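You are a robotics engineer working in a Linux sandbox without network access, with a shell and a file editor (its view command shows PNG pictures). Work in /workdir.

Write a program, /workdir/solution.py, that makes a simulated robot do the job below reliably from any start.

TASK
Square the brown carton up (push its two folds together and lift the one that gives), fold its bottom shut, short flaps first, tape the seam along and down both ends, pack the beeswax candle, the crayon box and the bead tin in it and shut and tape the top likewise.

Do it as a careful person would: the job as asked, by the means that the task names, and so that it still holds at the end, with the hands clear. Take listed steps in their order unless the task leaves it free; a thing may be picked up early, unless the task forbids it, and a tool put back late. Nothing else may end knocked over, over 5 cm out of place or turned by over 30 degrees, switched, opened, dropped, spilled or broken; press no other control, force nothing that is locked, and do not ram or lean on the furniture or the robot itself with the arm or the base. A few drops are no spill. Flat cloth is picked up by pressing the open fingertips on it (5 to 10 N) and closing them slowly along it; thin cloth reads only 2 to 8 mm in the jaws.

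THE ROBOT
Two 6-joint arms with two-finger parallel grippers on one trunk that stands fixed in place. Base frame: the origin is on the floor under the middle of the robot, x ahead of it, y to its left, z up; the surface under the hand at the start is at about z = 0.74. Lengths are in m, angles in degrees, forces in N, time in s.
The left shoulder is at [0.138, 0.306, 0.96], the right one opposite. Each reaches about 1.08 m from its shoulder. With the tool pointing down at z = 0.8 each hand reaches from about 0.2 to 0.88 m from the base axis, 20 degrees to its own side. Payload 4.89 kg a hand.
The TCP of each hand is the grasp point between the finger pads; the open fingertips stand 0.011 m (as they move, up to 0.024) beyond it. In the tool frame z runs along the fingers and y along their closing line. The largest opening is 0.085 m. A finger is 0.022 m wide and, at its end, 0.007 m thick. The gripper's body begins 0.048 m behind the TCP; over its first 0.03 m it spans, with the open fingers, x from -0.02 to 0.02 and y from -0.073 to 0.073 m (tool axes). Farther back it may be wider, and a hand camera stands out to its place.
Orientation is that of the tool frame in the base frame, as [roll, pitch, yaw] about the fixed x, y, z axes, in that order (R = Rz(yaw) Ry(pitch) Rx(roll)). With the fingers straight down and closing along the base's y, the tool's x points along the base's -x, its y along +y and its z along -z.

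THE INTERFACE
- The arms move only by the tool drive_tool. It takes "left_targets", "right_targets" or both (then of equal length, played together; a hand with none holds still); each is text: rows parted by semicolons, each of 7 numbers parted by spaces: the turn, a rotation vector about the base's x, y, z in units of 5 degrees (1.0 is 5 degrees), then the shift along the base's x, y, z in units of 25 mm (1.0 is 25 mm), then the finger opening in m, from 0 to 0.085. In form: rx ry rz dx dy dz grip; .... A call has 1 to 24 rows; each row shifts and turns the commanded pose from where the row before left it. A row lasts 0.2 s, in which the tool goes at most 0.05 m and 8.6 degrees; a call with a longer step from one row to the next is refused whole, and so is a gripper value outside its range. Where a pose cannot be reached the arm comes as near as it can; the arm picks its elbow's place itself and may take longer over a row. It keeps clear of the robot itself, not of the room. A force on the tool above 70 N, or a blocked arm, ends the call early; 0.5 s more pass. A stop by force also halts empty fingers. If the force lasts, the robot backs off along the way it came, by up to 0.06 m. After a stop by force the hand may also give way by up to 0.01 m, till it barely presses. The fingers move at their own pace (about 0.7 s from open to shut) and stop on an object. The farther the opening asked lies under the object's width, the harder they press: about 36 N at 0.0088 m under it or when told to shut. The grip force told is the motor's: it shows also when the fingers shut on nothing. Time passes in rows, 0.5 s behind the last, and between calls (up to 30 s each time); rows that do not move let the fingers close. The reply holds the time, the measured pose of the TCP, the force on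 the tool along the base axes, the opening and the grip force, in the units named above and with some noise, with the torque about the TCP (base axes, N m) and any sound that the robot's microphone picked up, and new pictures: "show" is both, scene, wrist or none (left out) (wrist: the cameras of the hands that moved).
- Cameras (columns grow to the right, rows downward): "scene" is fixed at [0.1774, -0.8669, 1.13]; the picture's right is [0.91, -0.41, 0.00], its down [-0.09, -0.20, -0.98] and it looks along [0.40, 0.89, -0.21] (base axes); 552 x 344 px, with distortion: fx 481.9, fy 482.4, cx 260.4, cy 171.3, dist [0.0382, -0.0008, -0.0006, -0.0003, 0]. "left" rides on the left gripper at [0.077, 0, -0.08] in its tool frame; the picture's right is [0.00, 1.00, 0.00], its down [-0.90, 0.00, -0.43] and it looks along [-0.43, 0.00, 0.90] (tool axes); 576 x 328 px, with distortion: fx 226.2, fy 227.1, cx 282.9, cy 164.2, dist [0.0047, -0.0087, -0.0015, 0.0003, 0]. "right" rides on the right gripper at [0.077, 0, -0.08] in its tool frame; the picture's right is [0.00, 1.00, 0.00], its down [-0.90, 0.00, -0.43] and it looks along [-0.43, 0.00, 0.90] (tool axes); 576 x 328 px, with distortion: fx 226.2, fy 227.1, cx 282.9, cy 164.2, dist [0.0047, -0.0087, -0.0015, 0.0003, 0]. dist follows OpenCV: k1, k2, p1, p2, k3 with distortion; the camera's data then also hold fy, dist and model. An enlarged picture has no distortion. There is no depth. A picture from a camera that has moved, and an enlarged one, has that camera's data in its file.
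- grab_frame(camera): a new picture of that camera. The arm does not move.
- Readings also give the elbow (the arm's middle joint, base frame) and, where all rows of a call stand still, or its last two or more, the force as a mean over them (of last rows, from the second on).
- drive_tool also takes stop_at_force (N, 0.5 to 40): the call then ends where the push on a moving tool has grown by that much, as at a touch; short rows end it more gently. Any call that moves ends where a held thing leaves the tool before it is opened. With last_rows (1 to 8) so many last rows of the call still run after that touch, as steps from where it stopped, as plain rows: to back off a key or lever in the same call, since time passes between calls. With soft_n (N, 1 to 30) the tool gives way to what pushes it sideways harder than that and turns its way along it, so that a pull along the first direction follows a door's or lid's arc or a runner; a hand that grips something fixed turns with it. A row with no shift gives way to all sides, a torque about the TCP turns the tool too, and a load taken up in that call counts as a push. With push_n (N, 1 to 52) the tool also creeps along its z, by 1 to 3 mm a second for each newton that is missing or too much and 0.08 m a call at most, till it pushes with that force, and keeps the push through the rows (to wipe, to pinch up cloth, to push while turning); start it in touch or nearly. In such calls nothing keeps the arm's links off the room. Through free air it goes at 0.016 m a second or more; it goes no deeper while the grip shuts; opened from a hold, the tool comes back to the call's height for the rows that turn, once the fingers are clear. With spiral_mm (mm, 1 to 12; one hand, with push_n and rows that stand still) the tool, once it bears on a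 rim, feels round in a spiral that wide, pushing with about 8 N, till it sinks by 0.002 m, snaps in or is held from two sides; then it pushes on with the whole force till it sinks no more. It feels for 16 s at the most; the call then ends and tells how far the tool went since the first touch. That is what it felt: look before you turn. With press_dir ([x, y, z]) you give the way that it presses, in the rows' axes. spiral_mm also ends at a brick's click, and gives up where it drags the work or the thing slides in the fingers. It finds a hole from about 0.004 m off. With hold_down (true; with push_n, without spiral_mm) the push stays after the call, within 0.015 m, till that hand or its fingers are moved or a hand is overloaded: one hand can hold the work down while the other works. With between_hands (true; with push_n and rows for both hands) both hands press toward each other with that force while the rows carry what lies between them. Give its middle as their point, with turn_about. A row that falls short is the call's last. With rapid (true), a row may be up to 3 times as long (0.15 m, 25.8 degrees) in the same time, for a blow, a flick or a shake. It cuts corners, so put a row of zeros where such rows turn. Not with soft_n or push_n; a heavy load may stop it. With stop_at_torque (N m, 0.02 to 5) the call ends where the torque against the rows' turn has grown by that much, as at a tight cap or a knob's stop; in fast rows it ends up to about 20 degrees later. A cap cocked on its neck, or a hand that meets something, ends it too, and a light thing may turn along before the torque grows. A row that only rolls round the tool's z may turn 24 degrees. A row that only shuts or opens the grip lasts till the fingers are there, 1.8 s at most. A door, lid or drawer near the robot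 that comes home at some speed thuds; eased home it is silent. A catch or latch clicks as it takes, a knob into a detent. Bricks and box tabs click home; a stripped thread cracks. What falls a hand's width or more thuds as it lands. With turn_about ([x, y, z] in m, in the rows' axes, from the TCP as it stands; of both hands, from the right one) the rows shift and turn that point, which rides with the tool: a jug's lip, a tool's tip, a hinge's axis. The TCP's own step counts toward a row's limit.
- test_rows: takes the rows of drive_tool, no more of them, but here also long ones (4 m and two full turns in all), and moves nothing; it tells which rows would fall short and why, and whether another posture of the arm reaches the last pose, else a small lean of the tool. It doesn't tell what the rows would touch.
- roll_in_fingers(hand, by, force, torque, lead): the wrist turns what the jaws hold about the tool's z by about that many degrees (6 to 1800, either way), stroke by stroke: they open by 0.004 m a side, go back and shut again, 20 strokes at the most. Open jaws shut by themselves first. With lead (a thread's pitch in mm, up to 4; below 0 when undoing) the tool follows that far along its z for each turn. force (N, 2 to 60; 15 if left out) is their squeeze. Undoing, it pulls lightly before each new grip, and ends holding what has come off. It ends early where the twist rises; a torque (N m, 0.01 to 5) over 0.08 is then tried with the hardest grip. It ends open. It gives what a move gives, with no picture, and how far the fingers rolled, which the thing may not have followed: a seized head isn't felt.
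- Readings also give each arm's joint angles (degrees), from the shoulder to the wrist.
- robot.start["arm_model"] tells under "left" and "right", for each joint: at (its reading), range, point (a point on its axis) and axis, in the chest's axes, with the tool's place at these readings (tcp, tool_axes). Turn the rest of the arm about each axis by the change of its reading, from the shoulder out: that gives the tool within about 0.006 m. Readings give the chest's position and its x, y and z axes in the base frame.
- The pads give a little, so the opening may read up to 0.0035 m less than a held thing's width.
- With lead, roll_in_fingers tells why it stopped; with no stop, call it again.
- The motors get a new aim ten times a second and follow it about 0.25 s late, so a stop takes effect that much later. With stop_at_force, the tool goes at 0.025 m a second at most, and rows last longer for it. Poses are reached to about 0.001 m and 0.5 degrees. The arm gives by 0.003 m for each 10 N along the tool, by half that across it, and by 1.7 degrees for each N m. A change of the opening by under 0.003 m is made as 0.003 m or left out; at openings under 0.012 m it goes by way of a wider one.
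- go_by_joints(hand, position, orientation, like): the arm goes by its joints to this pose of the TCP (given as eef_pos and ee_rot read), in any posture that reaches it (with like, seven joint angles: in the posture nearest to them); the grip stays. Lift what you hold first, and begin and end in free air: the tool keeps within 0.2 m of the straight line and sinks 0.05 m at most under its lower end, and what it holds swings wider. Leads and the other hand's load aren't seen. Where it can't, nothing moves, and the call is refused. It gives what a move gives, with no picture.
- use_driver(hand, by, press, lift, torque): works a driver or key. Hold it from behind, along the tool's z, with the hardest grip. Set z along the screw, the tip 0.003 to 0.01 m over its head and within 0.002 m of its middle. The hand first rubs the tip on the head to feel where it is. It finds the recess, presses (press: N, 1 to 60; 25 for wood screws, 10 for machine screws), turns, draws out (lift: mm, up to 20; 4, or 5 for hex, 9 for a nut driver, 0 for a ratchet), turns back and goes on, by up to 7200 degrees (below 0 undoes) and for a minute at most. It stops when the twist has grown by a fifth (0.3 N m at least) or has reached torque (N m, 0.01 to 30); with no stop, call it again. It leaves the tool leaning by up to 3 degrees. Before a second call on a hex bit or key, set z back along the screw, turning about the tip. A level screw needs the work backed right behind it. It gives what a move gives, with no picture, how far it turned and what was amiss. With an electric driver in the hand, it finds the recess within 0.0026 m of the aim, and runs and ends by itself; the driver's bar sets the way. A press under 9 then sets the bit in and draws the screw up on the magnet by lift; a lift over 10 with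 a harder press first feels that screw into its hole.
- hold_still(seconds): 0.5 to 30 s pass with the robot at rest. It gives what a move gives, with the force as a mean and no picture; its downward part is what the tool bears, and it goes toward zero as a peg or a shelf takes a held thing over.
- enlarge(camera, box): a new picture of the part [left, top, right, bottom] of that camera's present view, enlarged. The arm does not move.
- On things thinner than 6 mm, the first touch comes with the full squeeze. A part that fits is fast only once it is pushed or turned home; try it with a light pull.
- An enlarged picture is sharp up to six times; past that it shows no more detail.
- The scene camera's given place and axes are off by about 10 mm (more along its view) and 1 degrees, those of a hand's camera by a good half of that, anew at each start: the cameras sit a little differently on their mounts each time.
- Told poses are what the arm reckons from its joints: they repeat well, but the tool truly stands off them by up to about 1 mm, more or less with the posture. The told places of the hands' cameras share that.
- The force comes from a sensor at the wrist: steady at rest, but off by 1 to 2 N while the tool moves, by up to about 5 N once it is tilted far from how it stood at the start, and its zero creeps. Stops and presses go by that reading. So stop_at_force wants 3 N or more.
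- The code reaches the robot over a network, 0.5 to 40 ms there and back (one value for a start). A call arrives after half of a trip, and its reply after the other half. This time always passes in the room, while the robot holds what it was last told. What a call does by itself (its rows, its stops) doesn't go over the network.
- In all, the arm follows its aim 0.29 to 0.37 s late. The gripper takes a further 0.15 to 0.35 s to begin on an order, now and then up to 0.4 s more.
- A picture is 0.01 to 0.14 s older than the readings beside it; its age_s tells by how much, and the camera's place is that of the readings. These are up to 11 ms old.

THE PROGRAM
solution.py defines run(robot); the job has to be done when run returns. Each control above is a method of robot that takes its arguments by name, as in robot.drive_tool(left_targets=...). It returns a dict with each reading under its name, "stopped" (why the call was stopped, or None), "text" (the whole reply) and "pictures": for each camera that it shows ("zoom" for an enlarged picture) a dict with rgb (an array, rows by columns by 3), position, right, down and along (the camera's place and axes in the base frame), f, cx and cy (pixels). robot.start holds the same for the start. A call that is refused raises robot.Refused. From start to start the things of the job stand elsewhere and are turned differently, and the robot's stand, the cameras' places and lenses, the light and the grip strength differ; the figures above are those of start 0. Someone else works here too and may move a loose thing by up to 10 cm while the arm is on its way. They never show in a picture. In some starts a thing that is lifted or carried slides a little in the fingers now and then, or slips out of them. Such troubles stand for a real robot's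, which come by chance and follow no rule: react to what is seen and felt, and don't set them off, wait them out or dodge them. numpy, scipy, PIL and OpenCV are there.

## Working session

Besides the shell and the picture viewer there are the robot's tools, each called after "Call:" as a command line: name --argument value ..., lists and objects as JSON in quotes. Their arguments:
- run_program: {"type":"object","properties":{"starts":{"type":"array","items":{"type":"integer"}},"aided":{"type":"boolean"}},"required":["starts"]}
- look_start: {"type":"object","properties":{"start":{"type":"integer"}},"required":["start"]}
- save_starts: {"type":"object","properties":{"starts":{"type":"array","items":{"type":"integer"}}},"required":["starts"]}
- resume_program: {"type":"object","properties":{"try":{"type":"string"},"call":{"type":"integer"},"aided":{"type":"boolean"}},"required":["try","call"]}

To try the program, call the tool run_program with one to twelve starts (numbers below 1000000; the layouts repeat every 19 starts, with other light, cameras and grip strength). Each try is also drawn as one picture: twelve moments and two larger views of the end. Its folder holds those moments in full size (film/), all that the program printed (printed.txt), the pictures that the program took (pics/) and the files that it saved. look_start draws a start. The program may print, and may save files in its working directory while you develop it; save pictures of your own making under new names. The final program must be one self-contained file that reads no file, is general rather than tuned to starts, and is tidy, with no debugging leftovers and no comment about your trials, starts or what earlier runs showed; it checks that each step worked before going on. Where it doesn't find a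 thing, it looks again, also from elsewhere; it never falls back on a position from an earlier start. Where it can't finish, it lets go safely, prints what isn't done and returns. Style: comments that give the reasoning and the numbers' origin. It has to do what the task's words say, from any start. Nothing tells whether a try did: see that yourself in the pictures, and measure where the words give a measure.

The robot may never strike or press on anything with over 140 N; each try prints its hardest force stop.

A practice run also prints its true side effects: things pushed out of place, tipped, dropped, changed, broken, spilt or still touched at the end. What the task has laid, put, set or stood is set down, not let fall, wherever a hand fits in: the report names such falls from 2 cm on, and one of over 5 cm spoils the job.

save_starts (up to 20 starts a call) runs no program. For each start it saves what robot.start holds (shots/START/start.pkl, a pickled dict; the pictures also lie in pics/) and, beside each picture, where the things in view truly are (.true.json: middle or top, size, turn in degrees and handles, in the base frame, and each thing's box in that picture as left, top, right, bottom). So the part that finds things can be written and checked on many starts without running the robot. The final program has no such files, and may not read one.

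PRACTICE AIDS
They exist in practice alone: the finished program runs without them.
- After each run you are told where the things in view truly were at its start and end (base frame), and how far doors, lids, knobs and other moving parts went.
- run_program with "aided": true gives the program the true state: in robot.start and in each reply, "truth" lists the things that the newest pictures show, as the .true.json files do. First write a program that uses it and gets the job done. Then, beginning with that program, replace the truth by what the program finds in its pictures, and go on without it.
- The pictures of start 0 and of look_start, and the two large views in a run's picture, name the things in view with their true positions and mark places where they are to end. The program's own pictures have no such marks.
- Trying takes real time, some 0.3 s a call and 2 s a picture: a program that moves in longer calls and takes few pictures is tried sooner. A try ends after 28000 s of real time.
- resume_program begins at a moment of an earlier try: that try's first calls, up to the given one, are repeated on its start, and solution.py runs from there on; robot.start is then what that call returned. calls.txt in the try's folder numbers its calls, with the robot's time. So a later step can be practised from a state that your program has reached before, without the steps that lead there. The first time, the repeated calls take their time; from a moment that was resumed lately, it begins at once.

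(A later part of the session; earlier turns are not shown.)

View /workdir/runs/036_start21/film.png

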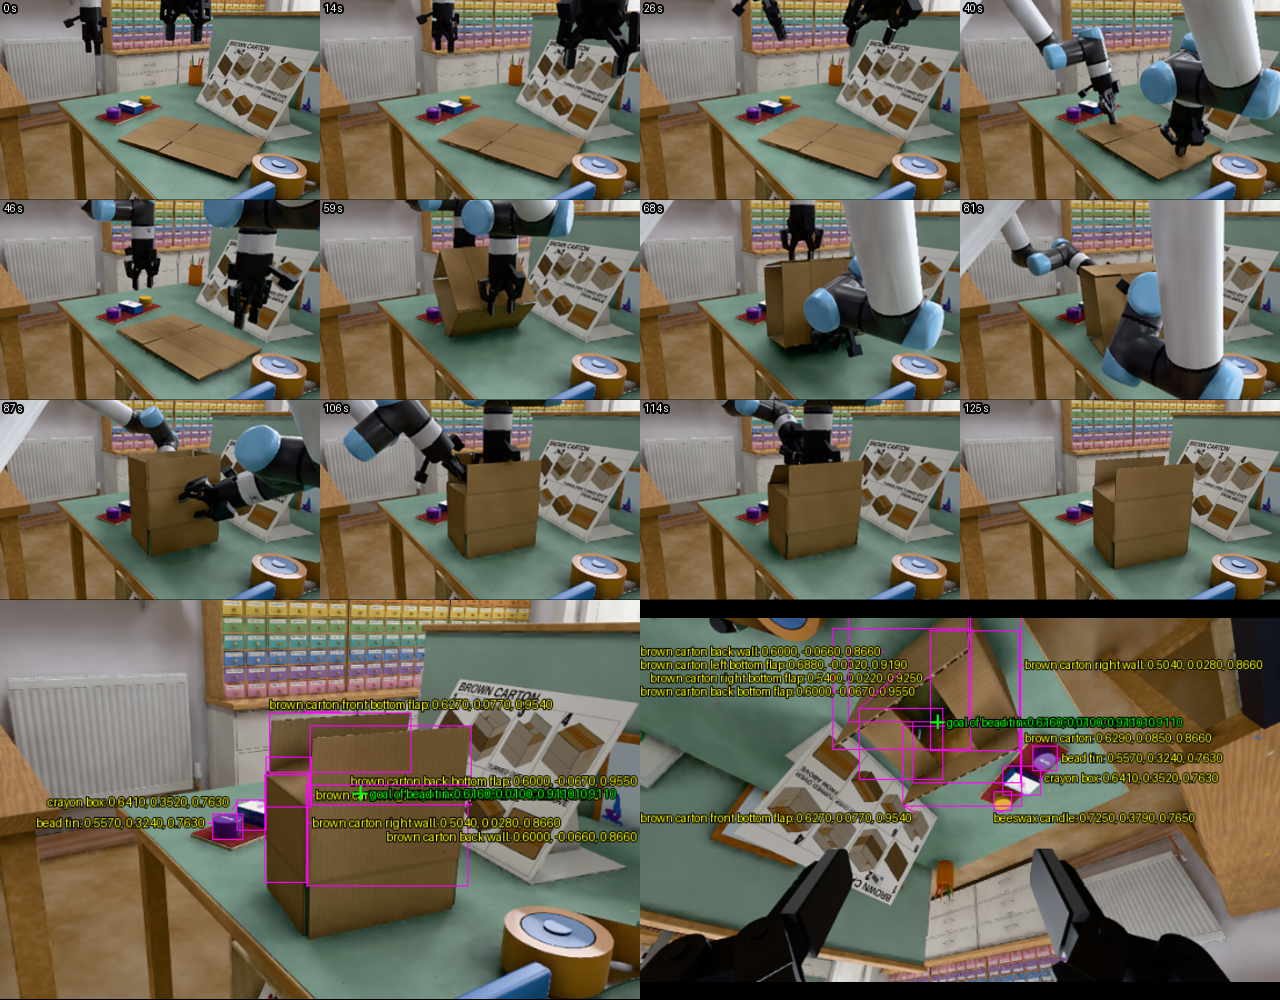

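```bash
cd /workdir && ls && ls src dev runs && wc -l src/*.py && cat mk.sh && cat dev/hook.py
```

```text
__pycache__
dev
gam.py
m.png
m2.png
m_right.png
m_scene.png
mk.sh
mont.py
pics
runs
shots
solution.py
src
start0
summ.py
dev:
ba.py
e1.py
e10.py
e11.py
e12.py
e13.py
e14.py
e15.py
e16.py
e17.py
e18.py
e19.py
e2.py
e20.py
e3.py
e4.py
e5.py
e6.py
e7.py
e8.py
e9.py
hook.py
k1.py
kin.py
lib0.py
lib1.py
plans.py
rooms.pkl
t_all.py
t_plan.py
t_plan2.py
t_plan3.py
t_plan4.py
t_room.py
t_site.py
t_start.py
t_vis.py
vis.py

runs:
002_start3
003_start0
004_start14
005_start14
006_start14
007_start14
008_start14
009_start14
010_start14
011_start14
012_start14
013_start14
014_start14
015_start14
016_start14
017_start14
018_start14
019_start14
020_start14
021_start14
022_start14
023_start14
024_start14
025_start14
026_start14
027_start14
028_start14
029_start14
030_start14
031_start14
032_start6
032_start8
033_start12
033_start13
033_start2
033_start3
033_start6
033_start8
034_start19
034_start20
034_start21
034_start23
034_start24
034_start25
034_start26
034_start28
035_start27
035_start29
035_start30
035_start31
035_start32
035_start33
035_start34
035_start35
035_start36
035_start37
036_start19
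036_start21
036_start25
036_start27
036_start34
036_start37

src:
a_geom.py
b_arm.py
c_vision.py
d_things.py
e_look.py
f_room.py
g_poses.py
h_strokes.py
i_job.py
   76 src/a_geom.py
  173 src/b_arm.py
  218 src/c_vision.py
   98 src/d_things.py
   61 src/e_look.py
   94 src/f_room.py
   86 src/g_poses.py
  108 src/h_strokes.py
  193 src/i_job.py
 1107 total
#!/bin/bash
cd /workdir; cat src/*.py "$@" > solution.py; python -m py_compile solution.py

# ---- development hooks
import pickle,time,traceback
np.set_printoptions(precision=4,suppress=True,linewidth=200)
class Spy:
    def __init__(s,robot): s.r=robot; s.start=robot.start; s.Refused=robot.Refused; s.pics=[]; s.truth={}; s.n=0; s.nd=0; s.t=0; s.new={}; s.note(robot.start,'start')
    def note(s,r,name):
        t=r.get('truth')
        if t:
            if isinstance(t,dict): t=t.get('things',t)
            for k in t: s.truth[k['name']]=k; s.new[k['name']]=k
        for c,p in r.get('pictures',{}).items():
            if c!='scene': s.pics.append(dict(p,cam=c,n=s.n,tag=name,truth={k['name']:k for k in t or []},reading={k:v for k,v in r.items() if 'eef' in k or 'ee_rot' in k}))
        s.t=r.get('time_s',s.t)
        for l in r['text'].split('\n'):
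            if l.startswith('heard') or 'out of reach' in l: print('   ',s.nd,l[:200])
        if r.get('stopped'): print('   ',s.nd,r['stopped'][:80])
    def __getattr__(s,name):
        def f(**kw):
            r=getattr(s.r,name)(**kw); s.n+=1; s.nd+=name not in('grab_frame','enlarge','test_rows'); s.note(r,name); return r
        return f
    def dump(s,job):
        d={k:v for k,v in job.__dict__.items() if k not in('arms','eyes','room')}
        pickle.dump(dict(pics=s.pics,truth=s.truth,job=d,room=getattr(job,'room',job).__dict__ if hasattr(job,'room') else None,cams={h:(c.error,c.gains) for h,c in job.eyes.cameras.items()}),open('survey.pkl','wb'))
def carton_truth(T):
    o=''
    for k,v in sorted(T.items()):
        if 'now' in v and 'carton' in k: o+=f"{k[13:].replace(' flap','').replace(' bottom','B').replace(' top','T').replace(' wall','W')}={v['now']:.0f} "
    c=T.get('brown carton')
    if c: o+=f"c={c['centre']} yaw={c['yaw']} tilt={c.get('tilt')}"
    return o
def log(*a):
    f=lambda x: {k:np.round(v,4).tolist() for k,v in x.items()} if isinstance(x,dict) else round(float(x),4) if isinstance(x,(float,np.floating)) else x
    print(f'[{SPY.nd} t={SPY.t:.0f}]',*map(f,a),flush=True)
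    if SPY.new and a[0] in('carton','flat'): print('      true:',carton_truth(SPY.new)); SPY.new={}
def run(robot):
    global SPY
    SPY=Spy(robot); job=Job(SPY)
    try: main(job)
    except Exception: print(traceback.format_exc()[-900:])
    finally: SPY.dump(job)
def main(job): job.do()
```

```bash
cd /workdir && cat src/a_geom.py src/b_arm.py
```

```text
import itertools
import re

import cv2
import numpy as np
from scipy.optimize import least_squares
from scipy.spatial.transform import Rotation

X, Y, Z = np.eye(3)
TABLE = 0.74            # height of the work surface, from the robot's description
HANDS = ('left', 'right')


class Failed(Exception):
    """A step that could not be finished."""


def unit(v):
    v = np.asarray(v, float)
    return v / np.linalg.norm(v)


def cos(deg):
    return np.cos(np.radians(deg))


def sin(deg):
    return np.sin(np.radians(deg))


def wrap(deg):
    return (deg + 180) % 360 - 180


def heading(v):
    return np.degrees(np.arctan2(v[1], v[0]))


def level(deg):
    """The level unit vector with this heading."""
    return np.array([cos(deg), sin(deg), 0.0])


def turn(axis, deg):
    return Rotation.from_rotvec(unit(axis) * np.radians(deg)).as_matrix()


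def ramp(x, low, high):
    return np.clip((x - low) / (high - low), 0, 1)


def tool(z, x):
    """Tool orientation with the fingers along z and the camera's side towards x."""
    z = unit(z)
    x = unit(x - z * (x @ z))
    return np.column_stack([x, np.cross(z, x), z])


def leaning(towards, deg):
    """Fingers down, their tips swung by deg to a level direction; the camera is on the other side."""
    return tool(sin(deg) * towards - cos(deg) * Z, -towards)


def placed(pose, points):
    """Points of a thing that stands at pose = (x, y, heading), in the base frame."""
    c, s = cos(pose[2]), sin(pose[2])
    return np.asarray(points) @ np.array([[c, s, 0], [-s, c, 0], [0, 0, 1]]) + [pose[0], pose[1], TABLE]


def box(xs, ys, zs):
    return np.array(list(itertools.product(xs, ys, zs)), float)


def drum(x, y, radius, zs):
    return np.array([[x + radius * cos(a), y + radius * sin(a), z] for a in range(0, 360, 10) for z in zs])


# ---------------------------------------------------------------- the arms
# Link lengths, offsets and joint ranges are those of robot.start['arm_model'].

SIDE = {'left': 1, 'right': -1}
BASE = {hand: np.array([0.06, 0.42 * side, 0.96]) for hand, side in SIDE.items()}


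def tip(opening):
    """How far the fingertips stand beyond the TCP; they swing forward as they shut."""
    return np.interp(opening, (0, 0.03, 0.05, 0.07, 0.085), (0.024, 0.0235, 0.021, 0.016, 0.011))


def posture(hand, p, R):
    """The arm at a tool pose, or at a stack of them.

    Returns how many degrees it keeps from its joints' ends, from full stretch and from a straight
    wrist (below 0: out of reach), the last joint's angle, and ten points along the arm from the wrist back.
    """
    def dot(a, b):
        return (a * b).sum(axis=-1)

    def flat_unit(angle):
        return np.stack([np.cos(angle), np.sin(angle), 0 * angle], axis=-1)

    side, x, z = -SIDE[hand], R[..., 0], R[..., 2]
    wrist = p - 0.242 * z
    w = wrist - BASE[hand]
    radius = np.hypot(w[..., 0], w[..., 1])
    pan = np.arctan2(w[..., 1], w[..., 0]) - side * np.arcsin(0.134 / np.maximum(radius, 0.134))
    out, across = flat_unit(pan), flat_unit(pan + np.pi / 2)
    link = np.cross(z, across) + 1e-9
    link /= np.linalg.norm(link, axis=-1, keepdims=True)
    r, h = dot(w - 0.1 * link, out), (w - 0.1 * link)[..., 2]
    bend = (r * r + h * h - 0.425 ** 2 - 0.392 ** 2) / (2 * 0.425 * 0.392)
    elbow = np.arccos(np.clip(bend, -1, 1))
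    shoulder = np.arctan2(r, h) - np.arctan2(0.392 * np.sin(elbow), 0.425 + 0.392 * np.cos(elbow))
    pitch = (np.degrees(shoulder + elbow - np.arctan2(-link[..., 2], dot(link, out))) + 76) % 360 - 76
    swing = np.degrees(np.arccos(np.clip(side * dot(z, across), -1, 1)))
    roll = np.degrees(np.arctan2(dot(np.cross(x, link), z), -dot(link, x)))
    elbow = np.degrees(elbow) - 100 * np.maximum(bend - 1, 0)
    spare = np.min([elbow - 10, 2 * (158 - elbow), 400 * (radius - 0.17), pitch + 60, 267 - pitch,
                    swing - 5, 175 - swing, 172 - np.abs(roll)], axis=0)
    offset, upper = side * 0.134 * across, 0.425 * (np.sin(shoulder)[..., None] * out + np.cos(shoulder)[..., None] * Z)
    forearm_end = wrist - 0.1 * link - offset
    balls = [wrist, wrist - 0.1 * link] + [forearm_end + (BASE[hand] + upper - forearm_end) * k for k in (0, 0.3, 0.6)]
    balls += [BASE[hand] + offset + upper * k for k in (1, 0.66, 0.33, 0)] + [BASE[hand] + 0 * upper]
    return spare, roll, np.stack(balls, axis=-2)


def slack(hand, p, R):
    return posture(hand, p, R)[0]


def between(a, b, share):
    rotation = Rotation.from_matrix(b[1] @ a[1].T).as_rotvec()
    return a[0] + (b[0] - a[0]) * share, Rotation.from_rotvec(rotation * share).as_matrix() @ a[1]


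def apart(a, b):
    """Distance and angle between two poses."""
    return np.linalg.norm(b[0] - a[0]), np.degrees(Rotation.from_matrix(b[1] @ a[1].T).magnitude())


def rolled_way(hand, a, b, count=12):
    """Poses on the straight way from a to b along which the last joint turns evenly, not through its end."""
    first, last = (posture(hand, *pose[:2])[1] for pose in (a, b))
    axis = np.cross(a[1][:, 2], b[1][:, 2])
    swing = np.degrees(np.arctan2(np.linalg.norm(axis), a[1][:, 2] @ b[1][:, 2]))
    way = []
    for share in np.arange(1, count + 1) / count:
        p, R = a[0] + (b[0] - a[0]) * share, turn(axis + 1e-12, swing * share) @ a[1]
        way.append((p, R @ turn(Z, first + (last - first) * share - posture(hand, p, R)[1]), b[2]))
    return way


class Arms:
    """Moves the hands through goals (position, orientation, opening) given in the base frame."""

    def __init__(self, robot):
        self.robot, self.reading = robot, robot.start
        self.aim = {hand: (*self.pose(hand), 0.085) for hand in HANDS}

    def pose(self, hand):
        return (np.array(self.reading[hand + '_eef_pos']),
                Rotation.from_euler('xyz', self.reading[hand + '_ee_rot'], degrees=True).as_matrix())

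    def force(self, hand):
        return np.array(self.reading[hand + '_ft_force'])

    def width(self, hand):
        return self.reading[hand + '_gripper_width']

    def take_pose(self, hand):
        self.aim[hand] = (*self.pose(hand), self.aim[hand][2])

    def move(self, speed=0.045, spin=8.0, rest=0, keep_on=True, **named):
        """Take the named hands through their goals in step, at most speed (m) and spin (degrees) a row.

        Other named arguments go to drive_tool. Returns 'touch', 'lost' or None. The robot also takes a
        thing that is merely pressed for one that is held; keep_on goes on when such a thing is left.
        """
        goals = {hand: named.pop(hand) for hand in HANDS if hand in named}
        goals = {hand: g if isinstance(g, list) else [g] for hand, g in goals.items()}
        count = max(map(len, goals.values()))
        left = [{hand: g[min(k, len(g) - 1)] for hand, g in goals.items()} for k in range(count)]
        left += left[-1:] * rest
        while left:
            rows, now = [], {hand: self.aim[hand] for hand in goals}
            for k, goal in enumerate(left):
                steps = max(max(d / speed, angle / spin) for d, angle in (apart(now[h], goal[h]) for h in goals))
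                steps = max(1, int(np.ceil(steps - 1e-6)))
                rows += [(k + (i == steps), {h: (*between(now[h], goal[h], i / steps), goal[h][2]) for h in goals})
                         for i in range(1, steps + 1)]
                now = goal
            rows = rows[:24]
            stopped = self.drive([row for _, row in rows], named)
            if not stopped:
                left = left[rows[-1][0]:]
            elif 'as much as was asked' in stopped:
                return 'touch'
            elif 'left the tool' not in stopped:
                raise Failed(stopped)
            elif not keep_on:
                return 'lost'
            else:
                row = re.search(r'row (\d+)', stopped)
                left = left[min(rows[int(row[1]) - 1 if row else -1][0], len(left) - 1):]

    def drive(self, rows, options):
        texts = {}
        for hand in rows[0]:
            lines = []
            for row in rows:
                (p0, R0, _), (p, R, opening) = self.aim[hand], row[hand]
                step = np.r_[np.degrees(Rotation.from_matrix(R @ R0.T).as_rotvec()) / 5, (p - p0) / 0.025, opening]
                lines.append(' '.join(f'{v:.5f}' for v in step))
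                self.aim[hand] = row[hand]
            texts[hand + '_targets'] = '; '.join(lines)
        self.reading = self.robot.drive_tool(**texts, **options)
        if self.reading['stopped']:         # a stop sets both hands' aims to where they are
            for hand in HANDS:
                self.take_pose(hand)
            return self.reading['stopped']
        for hand in rows[0]:
            if hand + ' hand out of reach' in self.reading['text'] and self.off_aim(hand):
                for other in rows[0]:
                    if other + ' hand out of reach' in self.reading['text']:
                        self.take_pose(other)
                return f'the {hand} hand does not reach its goal'

    def off_aim(self, hand):
        distance, angle = apart(self.pose(hand), self.aim[hand])
        return distance > 0.004 or angle > 1.5

    def travel(self, keep_on=True, **goals):
        """Like move, through free air, where a hand may have to turn far."""
        ways = {}
        for hand, goal in goals.items():
            stops = [self.aim[hand]] + (goal if isinstance(goal, list) else [goal])
            ways[hand] = []
            for a, b in zip(stops, stops[1:]):
                way = [a] + rolled_way(hand, a, b)
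                steps = np.cumsum([0] + [max(d / 0.045, angle / 8) for d, angle in map(apart, way, way[1:])])
                for at in np.linspace(0, steps[-1], int(steps[-1] * 1.05) + 2)[1:]:
                    k = min(np.searchsorted(steps, at, 'right'), len(way) - 1)
                    share = (at - steps[k - 1]) / max(steps[k] - steps[k - 1], 1e-9)
                    ways[hand].append((*between(way[k - 1], way[k], min(share, 1)), b[2]))
        return self.move(keep_on=keep_on, **ways)

    def set_opening(self, hand, opening):
        self.move(**{hand: (*self.aim[hand][:2], opening)}, rest=1)
```

```bash
cd /workdir && cat src/c_vision.py src/d_things.py
```

```text
# ---------------------------------------------------------------- pictures

class Camera:
    """A hand camera: its white balance, and where it truly sits on its mount.

    The told place is off by several mm. Features that pictures from different poses share must
    lie on rays that meet, and that fixes the six numbers of the error.
    """
    SPREAD = np.array([0.006, 0.006, 0.012, 0.012, 0.012, 0.012])   # expected error, m and rad

    def __init__(self, picture):
        self.error = np.zeros(6)
        self.features, self.pairs = [], []
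        # The table fills much of the first picture; its red and blue are 0.82 and 0.87 of its green.
        rgb = cv2.GaussianBlur(picture['rgb'].astype(np.float32), (0, 0), 1) + 8
        red, green, blue = rgb.transpose(2, 0, 1)
        table = (green > 1.1 * red) & (green > blue) & (green > 60)
        self.gains = np.ones(3, np.float32)
        if table.mean() > 0.03:
            self.gains[::2] = 0.82 / np.median((red / green)[table]), 0.87 / np.median((blue / green)[table])

    def calibrate(self, view):
        grey = view.rgb.mean(axis=2)
        grey = np.uint8(np.clip(grey * 140 / np.median(grey), 0, 255))
        sift = cv2.SIFT_create(2500, contrastThreshold=0.015, enable_precise_upscale=True)
        points, marks = sift.detectAndCompute(grey, np.uint8(view.free))
        if len(points) < 10:
            return
        rays = np.array([[*p.pt, 1] for p in points]) @ np.linalg.inv(view.lens).T
        rays /= np.linalg.norm(rays, axis=1, keepdims=True)
        marks = np.sqrt(marks / marks.sum(axis=1, keepdims=True))
        for other, other_rays, other_marks in self.features:
            same = [(a.queryIdx, a.trainIdx) for a, b in cv2.BFMatcher().knnMatch(marks, other_marks, k=2)
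                    if a.distance < 0.8 * b.distance]
            if same and np.linalg.norm(view.told[0] - other.told[0]) > 0.04:
                i, j = np.array(same).T
                self.pairs.append((view, rays[i], other, other_rays[j]))
        self.features.append((view, rays, marks))
        if not self.pairs:
            return
        for gate in (12, 5, 2, 1.2):                                 # pixels
            good = np.abs(self.misses(self.error)) < gate
            self.error = least_squares(
                lambda e: np.r_[self.misses(e)[good] / 0.3, e / self.SPREAD],    # 0.3 px of noise
                self.error, loss='cauchy', f_scale=gate, x_scale=self.SPREAD).x

    def misses(self, error):
        """By how many pixels the two rays to each shared feature pass each other."""
        out = []
        for a, rays_a, b, rays_b in self.pairs:
            (pa, axes_a), (pb, axes_b) = a.pose(error), b.pose(error)
            ra, rb, base = rays_a @ axes_a.T, rays_b @ axes_b.T, pb - pa
            scale = np.sqrt((np.cross(base, ra) ** 2 + np.cross(base, rb) ** 2).sum(axis=1))
            out.append(np.cross(ra, rb) @ base / scale * a.lens[0, 0])
        return np.concatenate(out)


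class View:
    """One picture, freed of distortion and colour cast, with its colours sorted into classes."""

    def __init__(self, picture, camera):
        self.camera = camera
        self.told = np.array(picture['position']), np.column_stack([picture[k] for k in ('right', 'down', 'along')])
        self.lens = np.array([[picture['f'], 0, picture['cx']],
                              [0, picture.get('fy', picture['f']), picture['cy']], [0, 0, 1]])
        rgb = picture['rgb'].astype(np.float32)
        free = np.ones(rgb.shape[:2], np.float32)
        if picture.get('dist') is not None:
            rgb, free = (cv2.undistort(m, self.lens, np.array(picture['dist'], float)) for m in (rgb, free))
        self.rgb = rgb * camera.gains
        # The camera's own fingers come into the picture from below, no farther than 6 degrees
        # under its axis; there, whatever is near to black is taken for them.
        soft = cv2.GaussianBlur(self.rgb, (0, 0), 0.8)
        self.light = np.percentile(soft[..., 1], 75)
        below = np.arange(len(rgb))[:, None] > picture['cy'] + 0.09 * picture['f']
        grey = np.ptp(soft, axis=2) < 0.15 * self.light
        own = below & grey & (soft.max(axis=2) < 0.42 * self.light)
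        own = cv2.morphologyEx(np.uint8(own), cv2.MORPH_OPEN, np.ones((5, 5), np.uint8))
        self.free = (cv2.dilate(own, np.ones((17, 17), np.uint8)) == 0) & (free > 0.99)
        # Classes by the logarithms of red and blue over green, which shade leaves nearly as they are.
        r, g, b = np.log(soft + 8).transpose(2, 0, 1)
        u, v, bright = r - g, b - g, soft[..., 1] / self.light
        self.colour = {
            'green': ramp(-u, 0.05, 0.14) * ramp(-v, -0.03, 0.05),
            'tan': ramp(u, 0.05, 0.15) * ramp(-v, 0.1, 0.2) * ramp(-u, -0.7, -0.55),
            'blue': ramp(v - u, 0.2, 0.35) * ramp(-u, 0.04, 0.1) * ramp(v, 0.05, 0.15),
            'purple': ramp(v, 0.1, 0.2) * ramp(u, 0.03, 0.1) * ramp(v - u, -0.03, 0.03),
            'red': ramp(u, 0.55, 0.75) * ramp(0.6 * u - np.abs(v), 0, 0.1),
            'yellow': ramp(-v - 1.6 * u, 0.05, 0.3) * ramp(u, 0.03, 0.1) * ramp(bright, 0.45, 0.7),
            'white': ramp(-np.hypot(u, v), -0.16, -0.1) * ramp(bright, 0.6, 0.8),
        }

    def pose(self, error=None):
        error = self.camera.error if error is None else error
        place, axes = self.told
        return place + axes @ error[:3], axes @ Rotation.from_rotvec(error[3:]).as_matrix()

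    def project(self, points):
        place, axes = self.pose()
        seen = (np.asarray(points) - place) @ axes @ self.lens.T
        return seen[..., :2] / np.maximum(seen[..., 2:], 0.005)

    def read(self, layer, pixels):
        """A layer's values at these pixels (rows by columns by 2), zero outside the picture."""
        pixels = np.clip(pixels, -9, 9999).astype(np.float32)
        return cv2.remap(layer.astype(np.float32), pixels, None, cv2.INTER_LINEAR)


STEP = 0.005    # cell size of the plans in which things are sought


def plan(views, height, middle, half, colours):
    """The colours that the views show on a level plane: 1 there, -1 not there, 0 unseen."""
    offsets = np.arange(-half, half + STEP / 2, STEP)
    x, y = np.meshgrid(middle[0] + offsets, middle[1] + offsets)
    cells = np.dstack([x, y, np.full_like(x, TABLE + height)])
    total, layers = 1e-3, dict.fromkeys(colours, 0)
    for view in views:
        pixels = view.project(cells)
        weight = view.read(view.free, pixels) * (0.4 / np.linalg.norm(cells - view.pose()[0], axis=2)) ** 4
        total = total + weight
        for name in layers:
            layers[name] = layers[name] + weight * (2 * view.read(view.colour[name], pixels) - 1)
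    return cells, {name: np.float32(layer / total) for name, layer in layers.items()}


def search(views, thing, middle, radius, headings):
    """The pose at which the plan looks most like the thing's patches of colour, and how well (0 to 1)."""
    cells, layers = plan(views, thing.top, middle, radius + thing.reach, {p[0] for p in thing.patches})
    n = int(thing.reach / STEP)
    x, y = np.meshgrid(*[np.arange(-n, n + 1) * STEP] * 2)
    within = np.linalg.norm(cells[..., :2] - middle[:2], axis=2) <= radius
    best = -np.inf, None
    for angle in headings:
        u, v = cos(angle) * x + sin(angle) * y, cos(angle) * y - sin(angle) * x
        score = 0
        for colour, weight, shape in thing.patches:
            mask = np.float32(shape(u, v))
            score = score + weight * cv2.filter2D(layers[colour], -1, mask / mask.sum())
        score = np.where(within, score, -1)
        at = np.unravel_index(score.argmax(), score.shape)
        if score[at] > best[0]:
            best = score[at], np.array([*cells[at][:2], angle])
    return best[1], best[0]


def outline(view, solids):
    """Points on the outline that convex solids make in a view, as (corner, corner, share, solid)."""
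    corners = [view.project(s) for s in solids]
    hulls = [cv2.convexHull(np.float32(c), returnPoints=False)[:, 0] for c in corners]
    first = np.cumsum([0] + [len(s) for s in solids])
    rows = []
    for k, hull in enumerate(hulls):
        for a, b in zip(hull, np.roll(hull, -1)):
            n = int(np.clip(np.linalg.norm(corners[k][a] - corners[k][b]) / 4, 1, 100))
            rows += [(first[k] + a, first[k] + b, (i + 0.5) / n, k) for i in range(n)]
    a, b, share, solid = np.array(rows).T
    a, b, solid, share = a.astype(int), b.astype(int), solid.astype(int), share[:, None]
    points = np.concatenate(solids)
    pixels, along = view.project(points[a] * (1 - share) + points[b] * share), np.concatenate(corners)
    along = along[b] - along[a]
    outward = along[:, ::-1] * [1, -1] / np.maximum(np.linalg.norm(along, axis=1, keepdims=True), 1e-9)
    covered = np.zeros(view.free.shape, np.uint8)
    for c, hull in zip(corners, hulls):
        cv2.fillConvexPoly(covered, np.int32(np.clip(c[hull], -1e5, 1e5) * 16), 1, shift=4)
    keep = view.read(covered, (pixels + 2.5 * outward)[None])[0] < 0.5
    for side in (-3, 3):
        keep &= view.read(view.free, (pixels + side * outward)[None])[0] > 0.99
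    return a[keep], b[keep], share[keep], solid[keep], pixels[keep], outward[keep]


def fit(views, model, start, spread, reaches=(10, 6, 3, 2)):
    """Move a model till its outline lies on the edges in the views.

    model(numbers) gives convex solids, each with the mix of red, green and blue that is higher
    inside it than around it. spread tells how far each number may well be off at the start.
    Returns the numbers, the share of the outline that is confirmed, and what doubt is left.
    """
    numbers, spread = np.array(start, float), np.array(spread, float)
    mixes = [tuple(mix) for _, mix in model(numbers)]
    layers = [{mix: cv2.GaussianBlur(v.rgb @ np.float32(mix), (0, 0), 0.8) / v.light for mix in set(mixes)}
              for v in views]
    for reach in reaches:
        solids, edges = [s for s, _ in model(numbers)], []
        steps = np.arange(-reach - 1, reach + 1.01, 0.25)
        for view, layer in zip(views, layers):
            a, b, share, solid, pixels, outward = outline(view, solids)
            if not len(a):
                continue
            across = pixels[:, None] + steps[:, None] * outward[:, None]
            values = {mix: view.read(layer[mix], across) for mix in layer}
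            values = np.array([values[mixes[k]][i] for i, k in enumerate(solid)])
            fall = (values[:, :-8] - values[:, 8:]) * (view.read(view.free, across)[:, 4:-4] > 0.99)
            peak = (fall * np.exp(-0.5 * (steps[4:-4] / reach) ** 2)).argmax(axis=1)
            near = np.abs(np.arange(fall.shape[1]) - peak[:, None]) <= 6
            strength = fall[np.arange(len(peak)), peak]
            mass = np.maximum(fall - 0.7 * strength[:, None], 0) * near + 1e-9
            offset = (mass * steps[4:-4]).sum(axis=1) / mass.sum(axis=1)
            edges.append((view, a, b, share, pixels + offset[:, None] * outward, outward, ramp(strength, 0.03, 0.1)))
        if not edges:
            return numbers, 0.0, spread

        def gaps(trial):
            points = np.concatenate([s for s, _ in model(trial)])
            return np.concatenate([((view.project(points[a] * (1 - share) + points[b] * share) - found)
                                    * outward).sum(axis=1) for view, a, b, share, found, outward, _ in edges])

        weight = np.concatenate([e[-1] for e in edges])
        for _ in range(4):
            gap = gaps(numbers)
            slopes = np.column_stack([(gaps(numbers + 0.01 * d) - gap) / 0.01 for d in np.diag(spread)])
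            trust = weight / (1 + (gap / (0.3 * reach)) ** 2)
            normal = slopes.T @ (trust[:, None] * slopes) + np.eye(len(spread))
            numbers -= spread * np.linalg.solve(normal, slopes.T @ (trust * gap) + (numbers - start) / spread)
    confirmed = np.mean(weight * (np.abs(gaps(numbers)) < 1.5))
    return numbers, confirmed, spread * np.sqrt(np.diag(np.linalg.inv(normal)))


# ---------------------------------------------------------------- the things
# Sizes are in m, in each thing's own frame, with z from the table top.

WARM, COLD, LIGHT = (1, -1, 0), (-0.7, -0.3, 1), (0, 1, 0)      # colour mixes for fit()


def rectangle(x, y, rim=0.0):
    """A rectangle of these half sizes, or else the band of width rim around it."""
    if rim:
        return lambda u, v: rectangle(x + rim, y + rim)(u, v) & ~rectangle(x, y)(u, v)
    return lambda u, v: (np.abs(u) < x) & (np.abs(v) < y)


def ring(inner, outer, x=0.0, y=0.0):
    return lambda u, v: (np.hypot(u - x, v - y) >= inner) & (np.hypot(u - x, v - y) < outer)


class Thing:
    """What a thing looks like: patches of colour at the height of its top, and solids."""

    def __init__(self, name, top, reach, patches, solids, headings=(0,)):
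        self.name, self.top, self.reach = name, top, reach
        self.patches, self.solids, self.headings = patches, solids, headings

    def model(self, pose):
        return [(placed(pose, solid), mix) for solid, mix in self.solids]


# The flat carton: x runs from its left fold to its right one. The flaps are 4 mm narrower than the walls.
FLAT = Thing('flat carton', 0.01, 0.25,
             [('tan', 0.6, rectangle(0.18, 0.12)), ('green', 0.4, rectangle(0.19, 0.13, 0.02))],
             [(box((-0.1865, 0.1865), (-0.05, 0.05), (0.001, 0.009)), WARM),
              (box((-0.182, 0.182), (-0.1255, 0.1255), (0.001, 0.011)), WARM)], range(-180, 0, 5))

# The tape gun lies on its side: x runs from the handle's end to the roller, the roll is to the left.
GUN = Thing('tape gun', 0.05, 0.17,
            [('blue', 0.35, ring(0, 0.034, 0.036, 0.011)), ('tan', 0.25, ring(0.04, 0.051, 0.036, 0.011)),
             ('blue', 0.4, lambda u, v: rectangle(0.055, 0.009)(u + 0.092, v + 0.0175))],
            [(box((-0.153, -0.03), (-0.028, -0.007), (0.012, 0.046)), COLD),
             (drum(0.036, 0.011, 0.038, (0.054,)), COLD)], range(-180, 180, 6))

GUN_BODY = [box((-0.153, 0), (-0.029, -0.006), (0,)), drum(0.036, 0.011, 0.052, (0,)),
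            np.r_[drum(0.141, -0.048, 0.013, (0,)), drum(0.06, -0.01, 0.03, (0,))]]       # seen from above

BOARD = 0.008   # thickness of the board that the three things lie on
CANDLE = Thing('beeswax candle', BOARD + 0.035, 0.05,
               [('yellow', 0.5, ring(0, 0.023)), ('yellow', -0.3, ring(0.034, 0.046)), ('tan', -0.2, ring(0.034, 0.046))],
               [(drum(0, 0, 0.025, (BOARD, BOARD + 0.035)), (0, 1, -1))])
CRAYONS = Thing('crayon box', BOARD + 0.03, 0.07,
                [('white', 0.5, rectangle(0.041, 0.023)), ('white', -0.5, rectangle(0.046, 0.029, 0.012))],
                [(box((-0.0425, 0.0425), (-0.025, 0.025), (BOARD + 0.03,)), LIGHT)], range(0, 180, 6))
TIN = Thing('bead tin', BOARD + 0.03, 0.05,
            [('purple', 0.5, ring(0, 0.025)), ('purple', -0.5, ring(0.036, 0.048))],
            [(drum(0, 0, 0.027, (BOARD, BOARD + 0.03)), (0, -1, 1))])


# The leaflet's foot: x points to its back. It is an A3 sheet that leans back by 27 degrees.
LEAFLET = Thing('leaflet', 0.0, 0.27,
                [('white', 0.5, lambda u, v: rectangle(0.015, 0.205)(u - 0.018, v)),
                 ('white', -0.5, lambda u, v: rectangle(0.015, 0.205, 0.03)(u - 0.018, v) & (u < 0.02))],
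                [], range(-80, 81, 4))
FLAT_OUTLINE = np.array([[x, y, 0] for x in np.linspace(-0.1865, 0.1865, 13) for y in np.linspace(-0.1255, 0.1255, 9)
                         if abs(x) > 0.18 or abs(y) > 0.12])


# The carton: its flaps hinge 0.1117 and 0.0767 from its middle and are 0.075 long. The long flaps'
# hinges (the rim) lie 0.101 apart, the short flaps' 4 mm inside that at either end.
HALF_LENGTH, HALF_WIDTH = 0.1117, 0.0767
RIM = {'bottom': 0.177, 'top': 0.103}       # its height when that end is up
FOOT = box((-0.114, 0, 0.114), (-0.0785, 0.0785), (0,))


def standing(end):
    """Model of the carton with this end up: pose, skew, and the left, right, near and far flaps' angles."""
    def model(numbers):
        solids = [box((-0.114, 0.114), (-0.0785, 0.0785), (0.002, RIM[end]))]
        for inward, angle in zip((-Y, Y, X, -X), numbers[4:]):
            out, half, drop = (HALF_WIDTH, 0.107, 0) if inward[1] else (HALF_LENGTH, 0.072, 0.004)
            axes = [np.cross(Z, inward), sin(angle) * inward + cos(angle) * Z, sin(angle) * Z - cos(angle) * inward]
            solids.append(box((-half, half), (0, 0.075), (-0.0015, 0.002)) @ axes + (RIM[end] - drop) * Z - out * inward)
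        return [(placed(numbers, s + s[:, 1:2] * sin(numbers[3]) * X), WARM) for s in solids]
    return model


def lying(far):
    """Model of the carton on a short wall, reaching from 0.126 before its walls' middle to far behind it."""
    def model(numbers):
        solid = box((-0.126, far), (-0.0785, 0.0785), (0.001, 0.226))
        return [(placed(numbers, solid + (solid[:, 2:] - 0.1135) * sin(numbers[3]) * Y), WARM)]
    return model


def section(near, far, height):
    """What a level cut through the squared carton looks like."""
    def shape(rim):
        return lambda u, v: rectangle((far - near) / 2, 0.0785, rim)(u - (far + near) / 2, v)
    return Thing('carton', height, 0.18, [('tan', 0.7, shape(0)), ('tan', -0.3, shape(0.025))], [])
```

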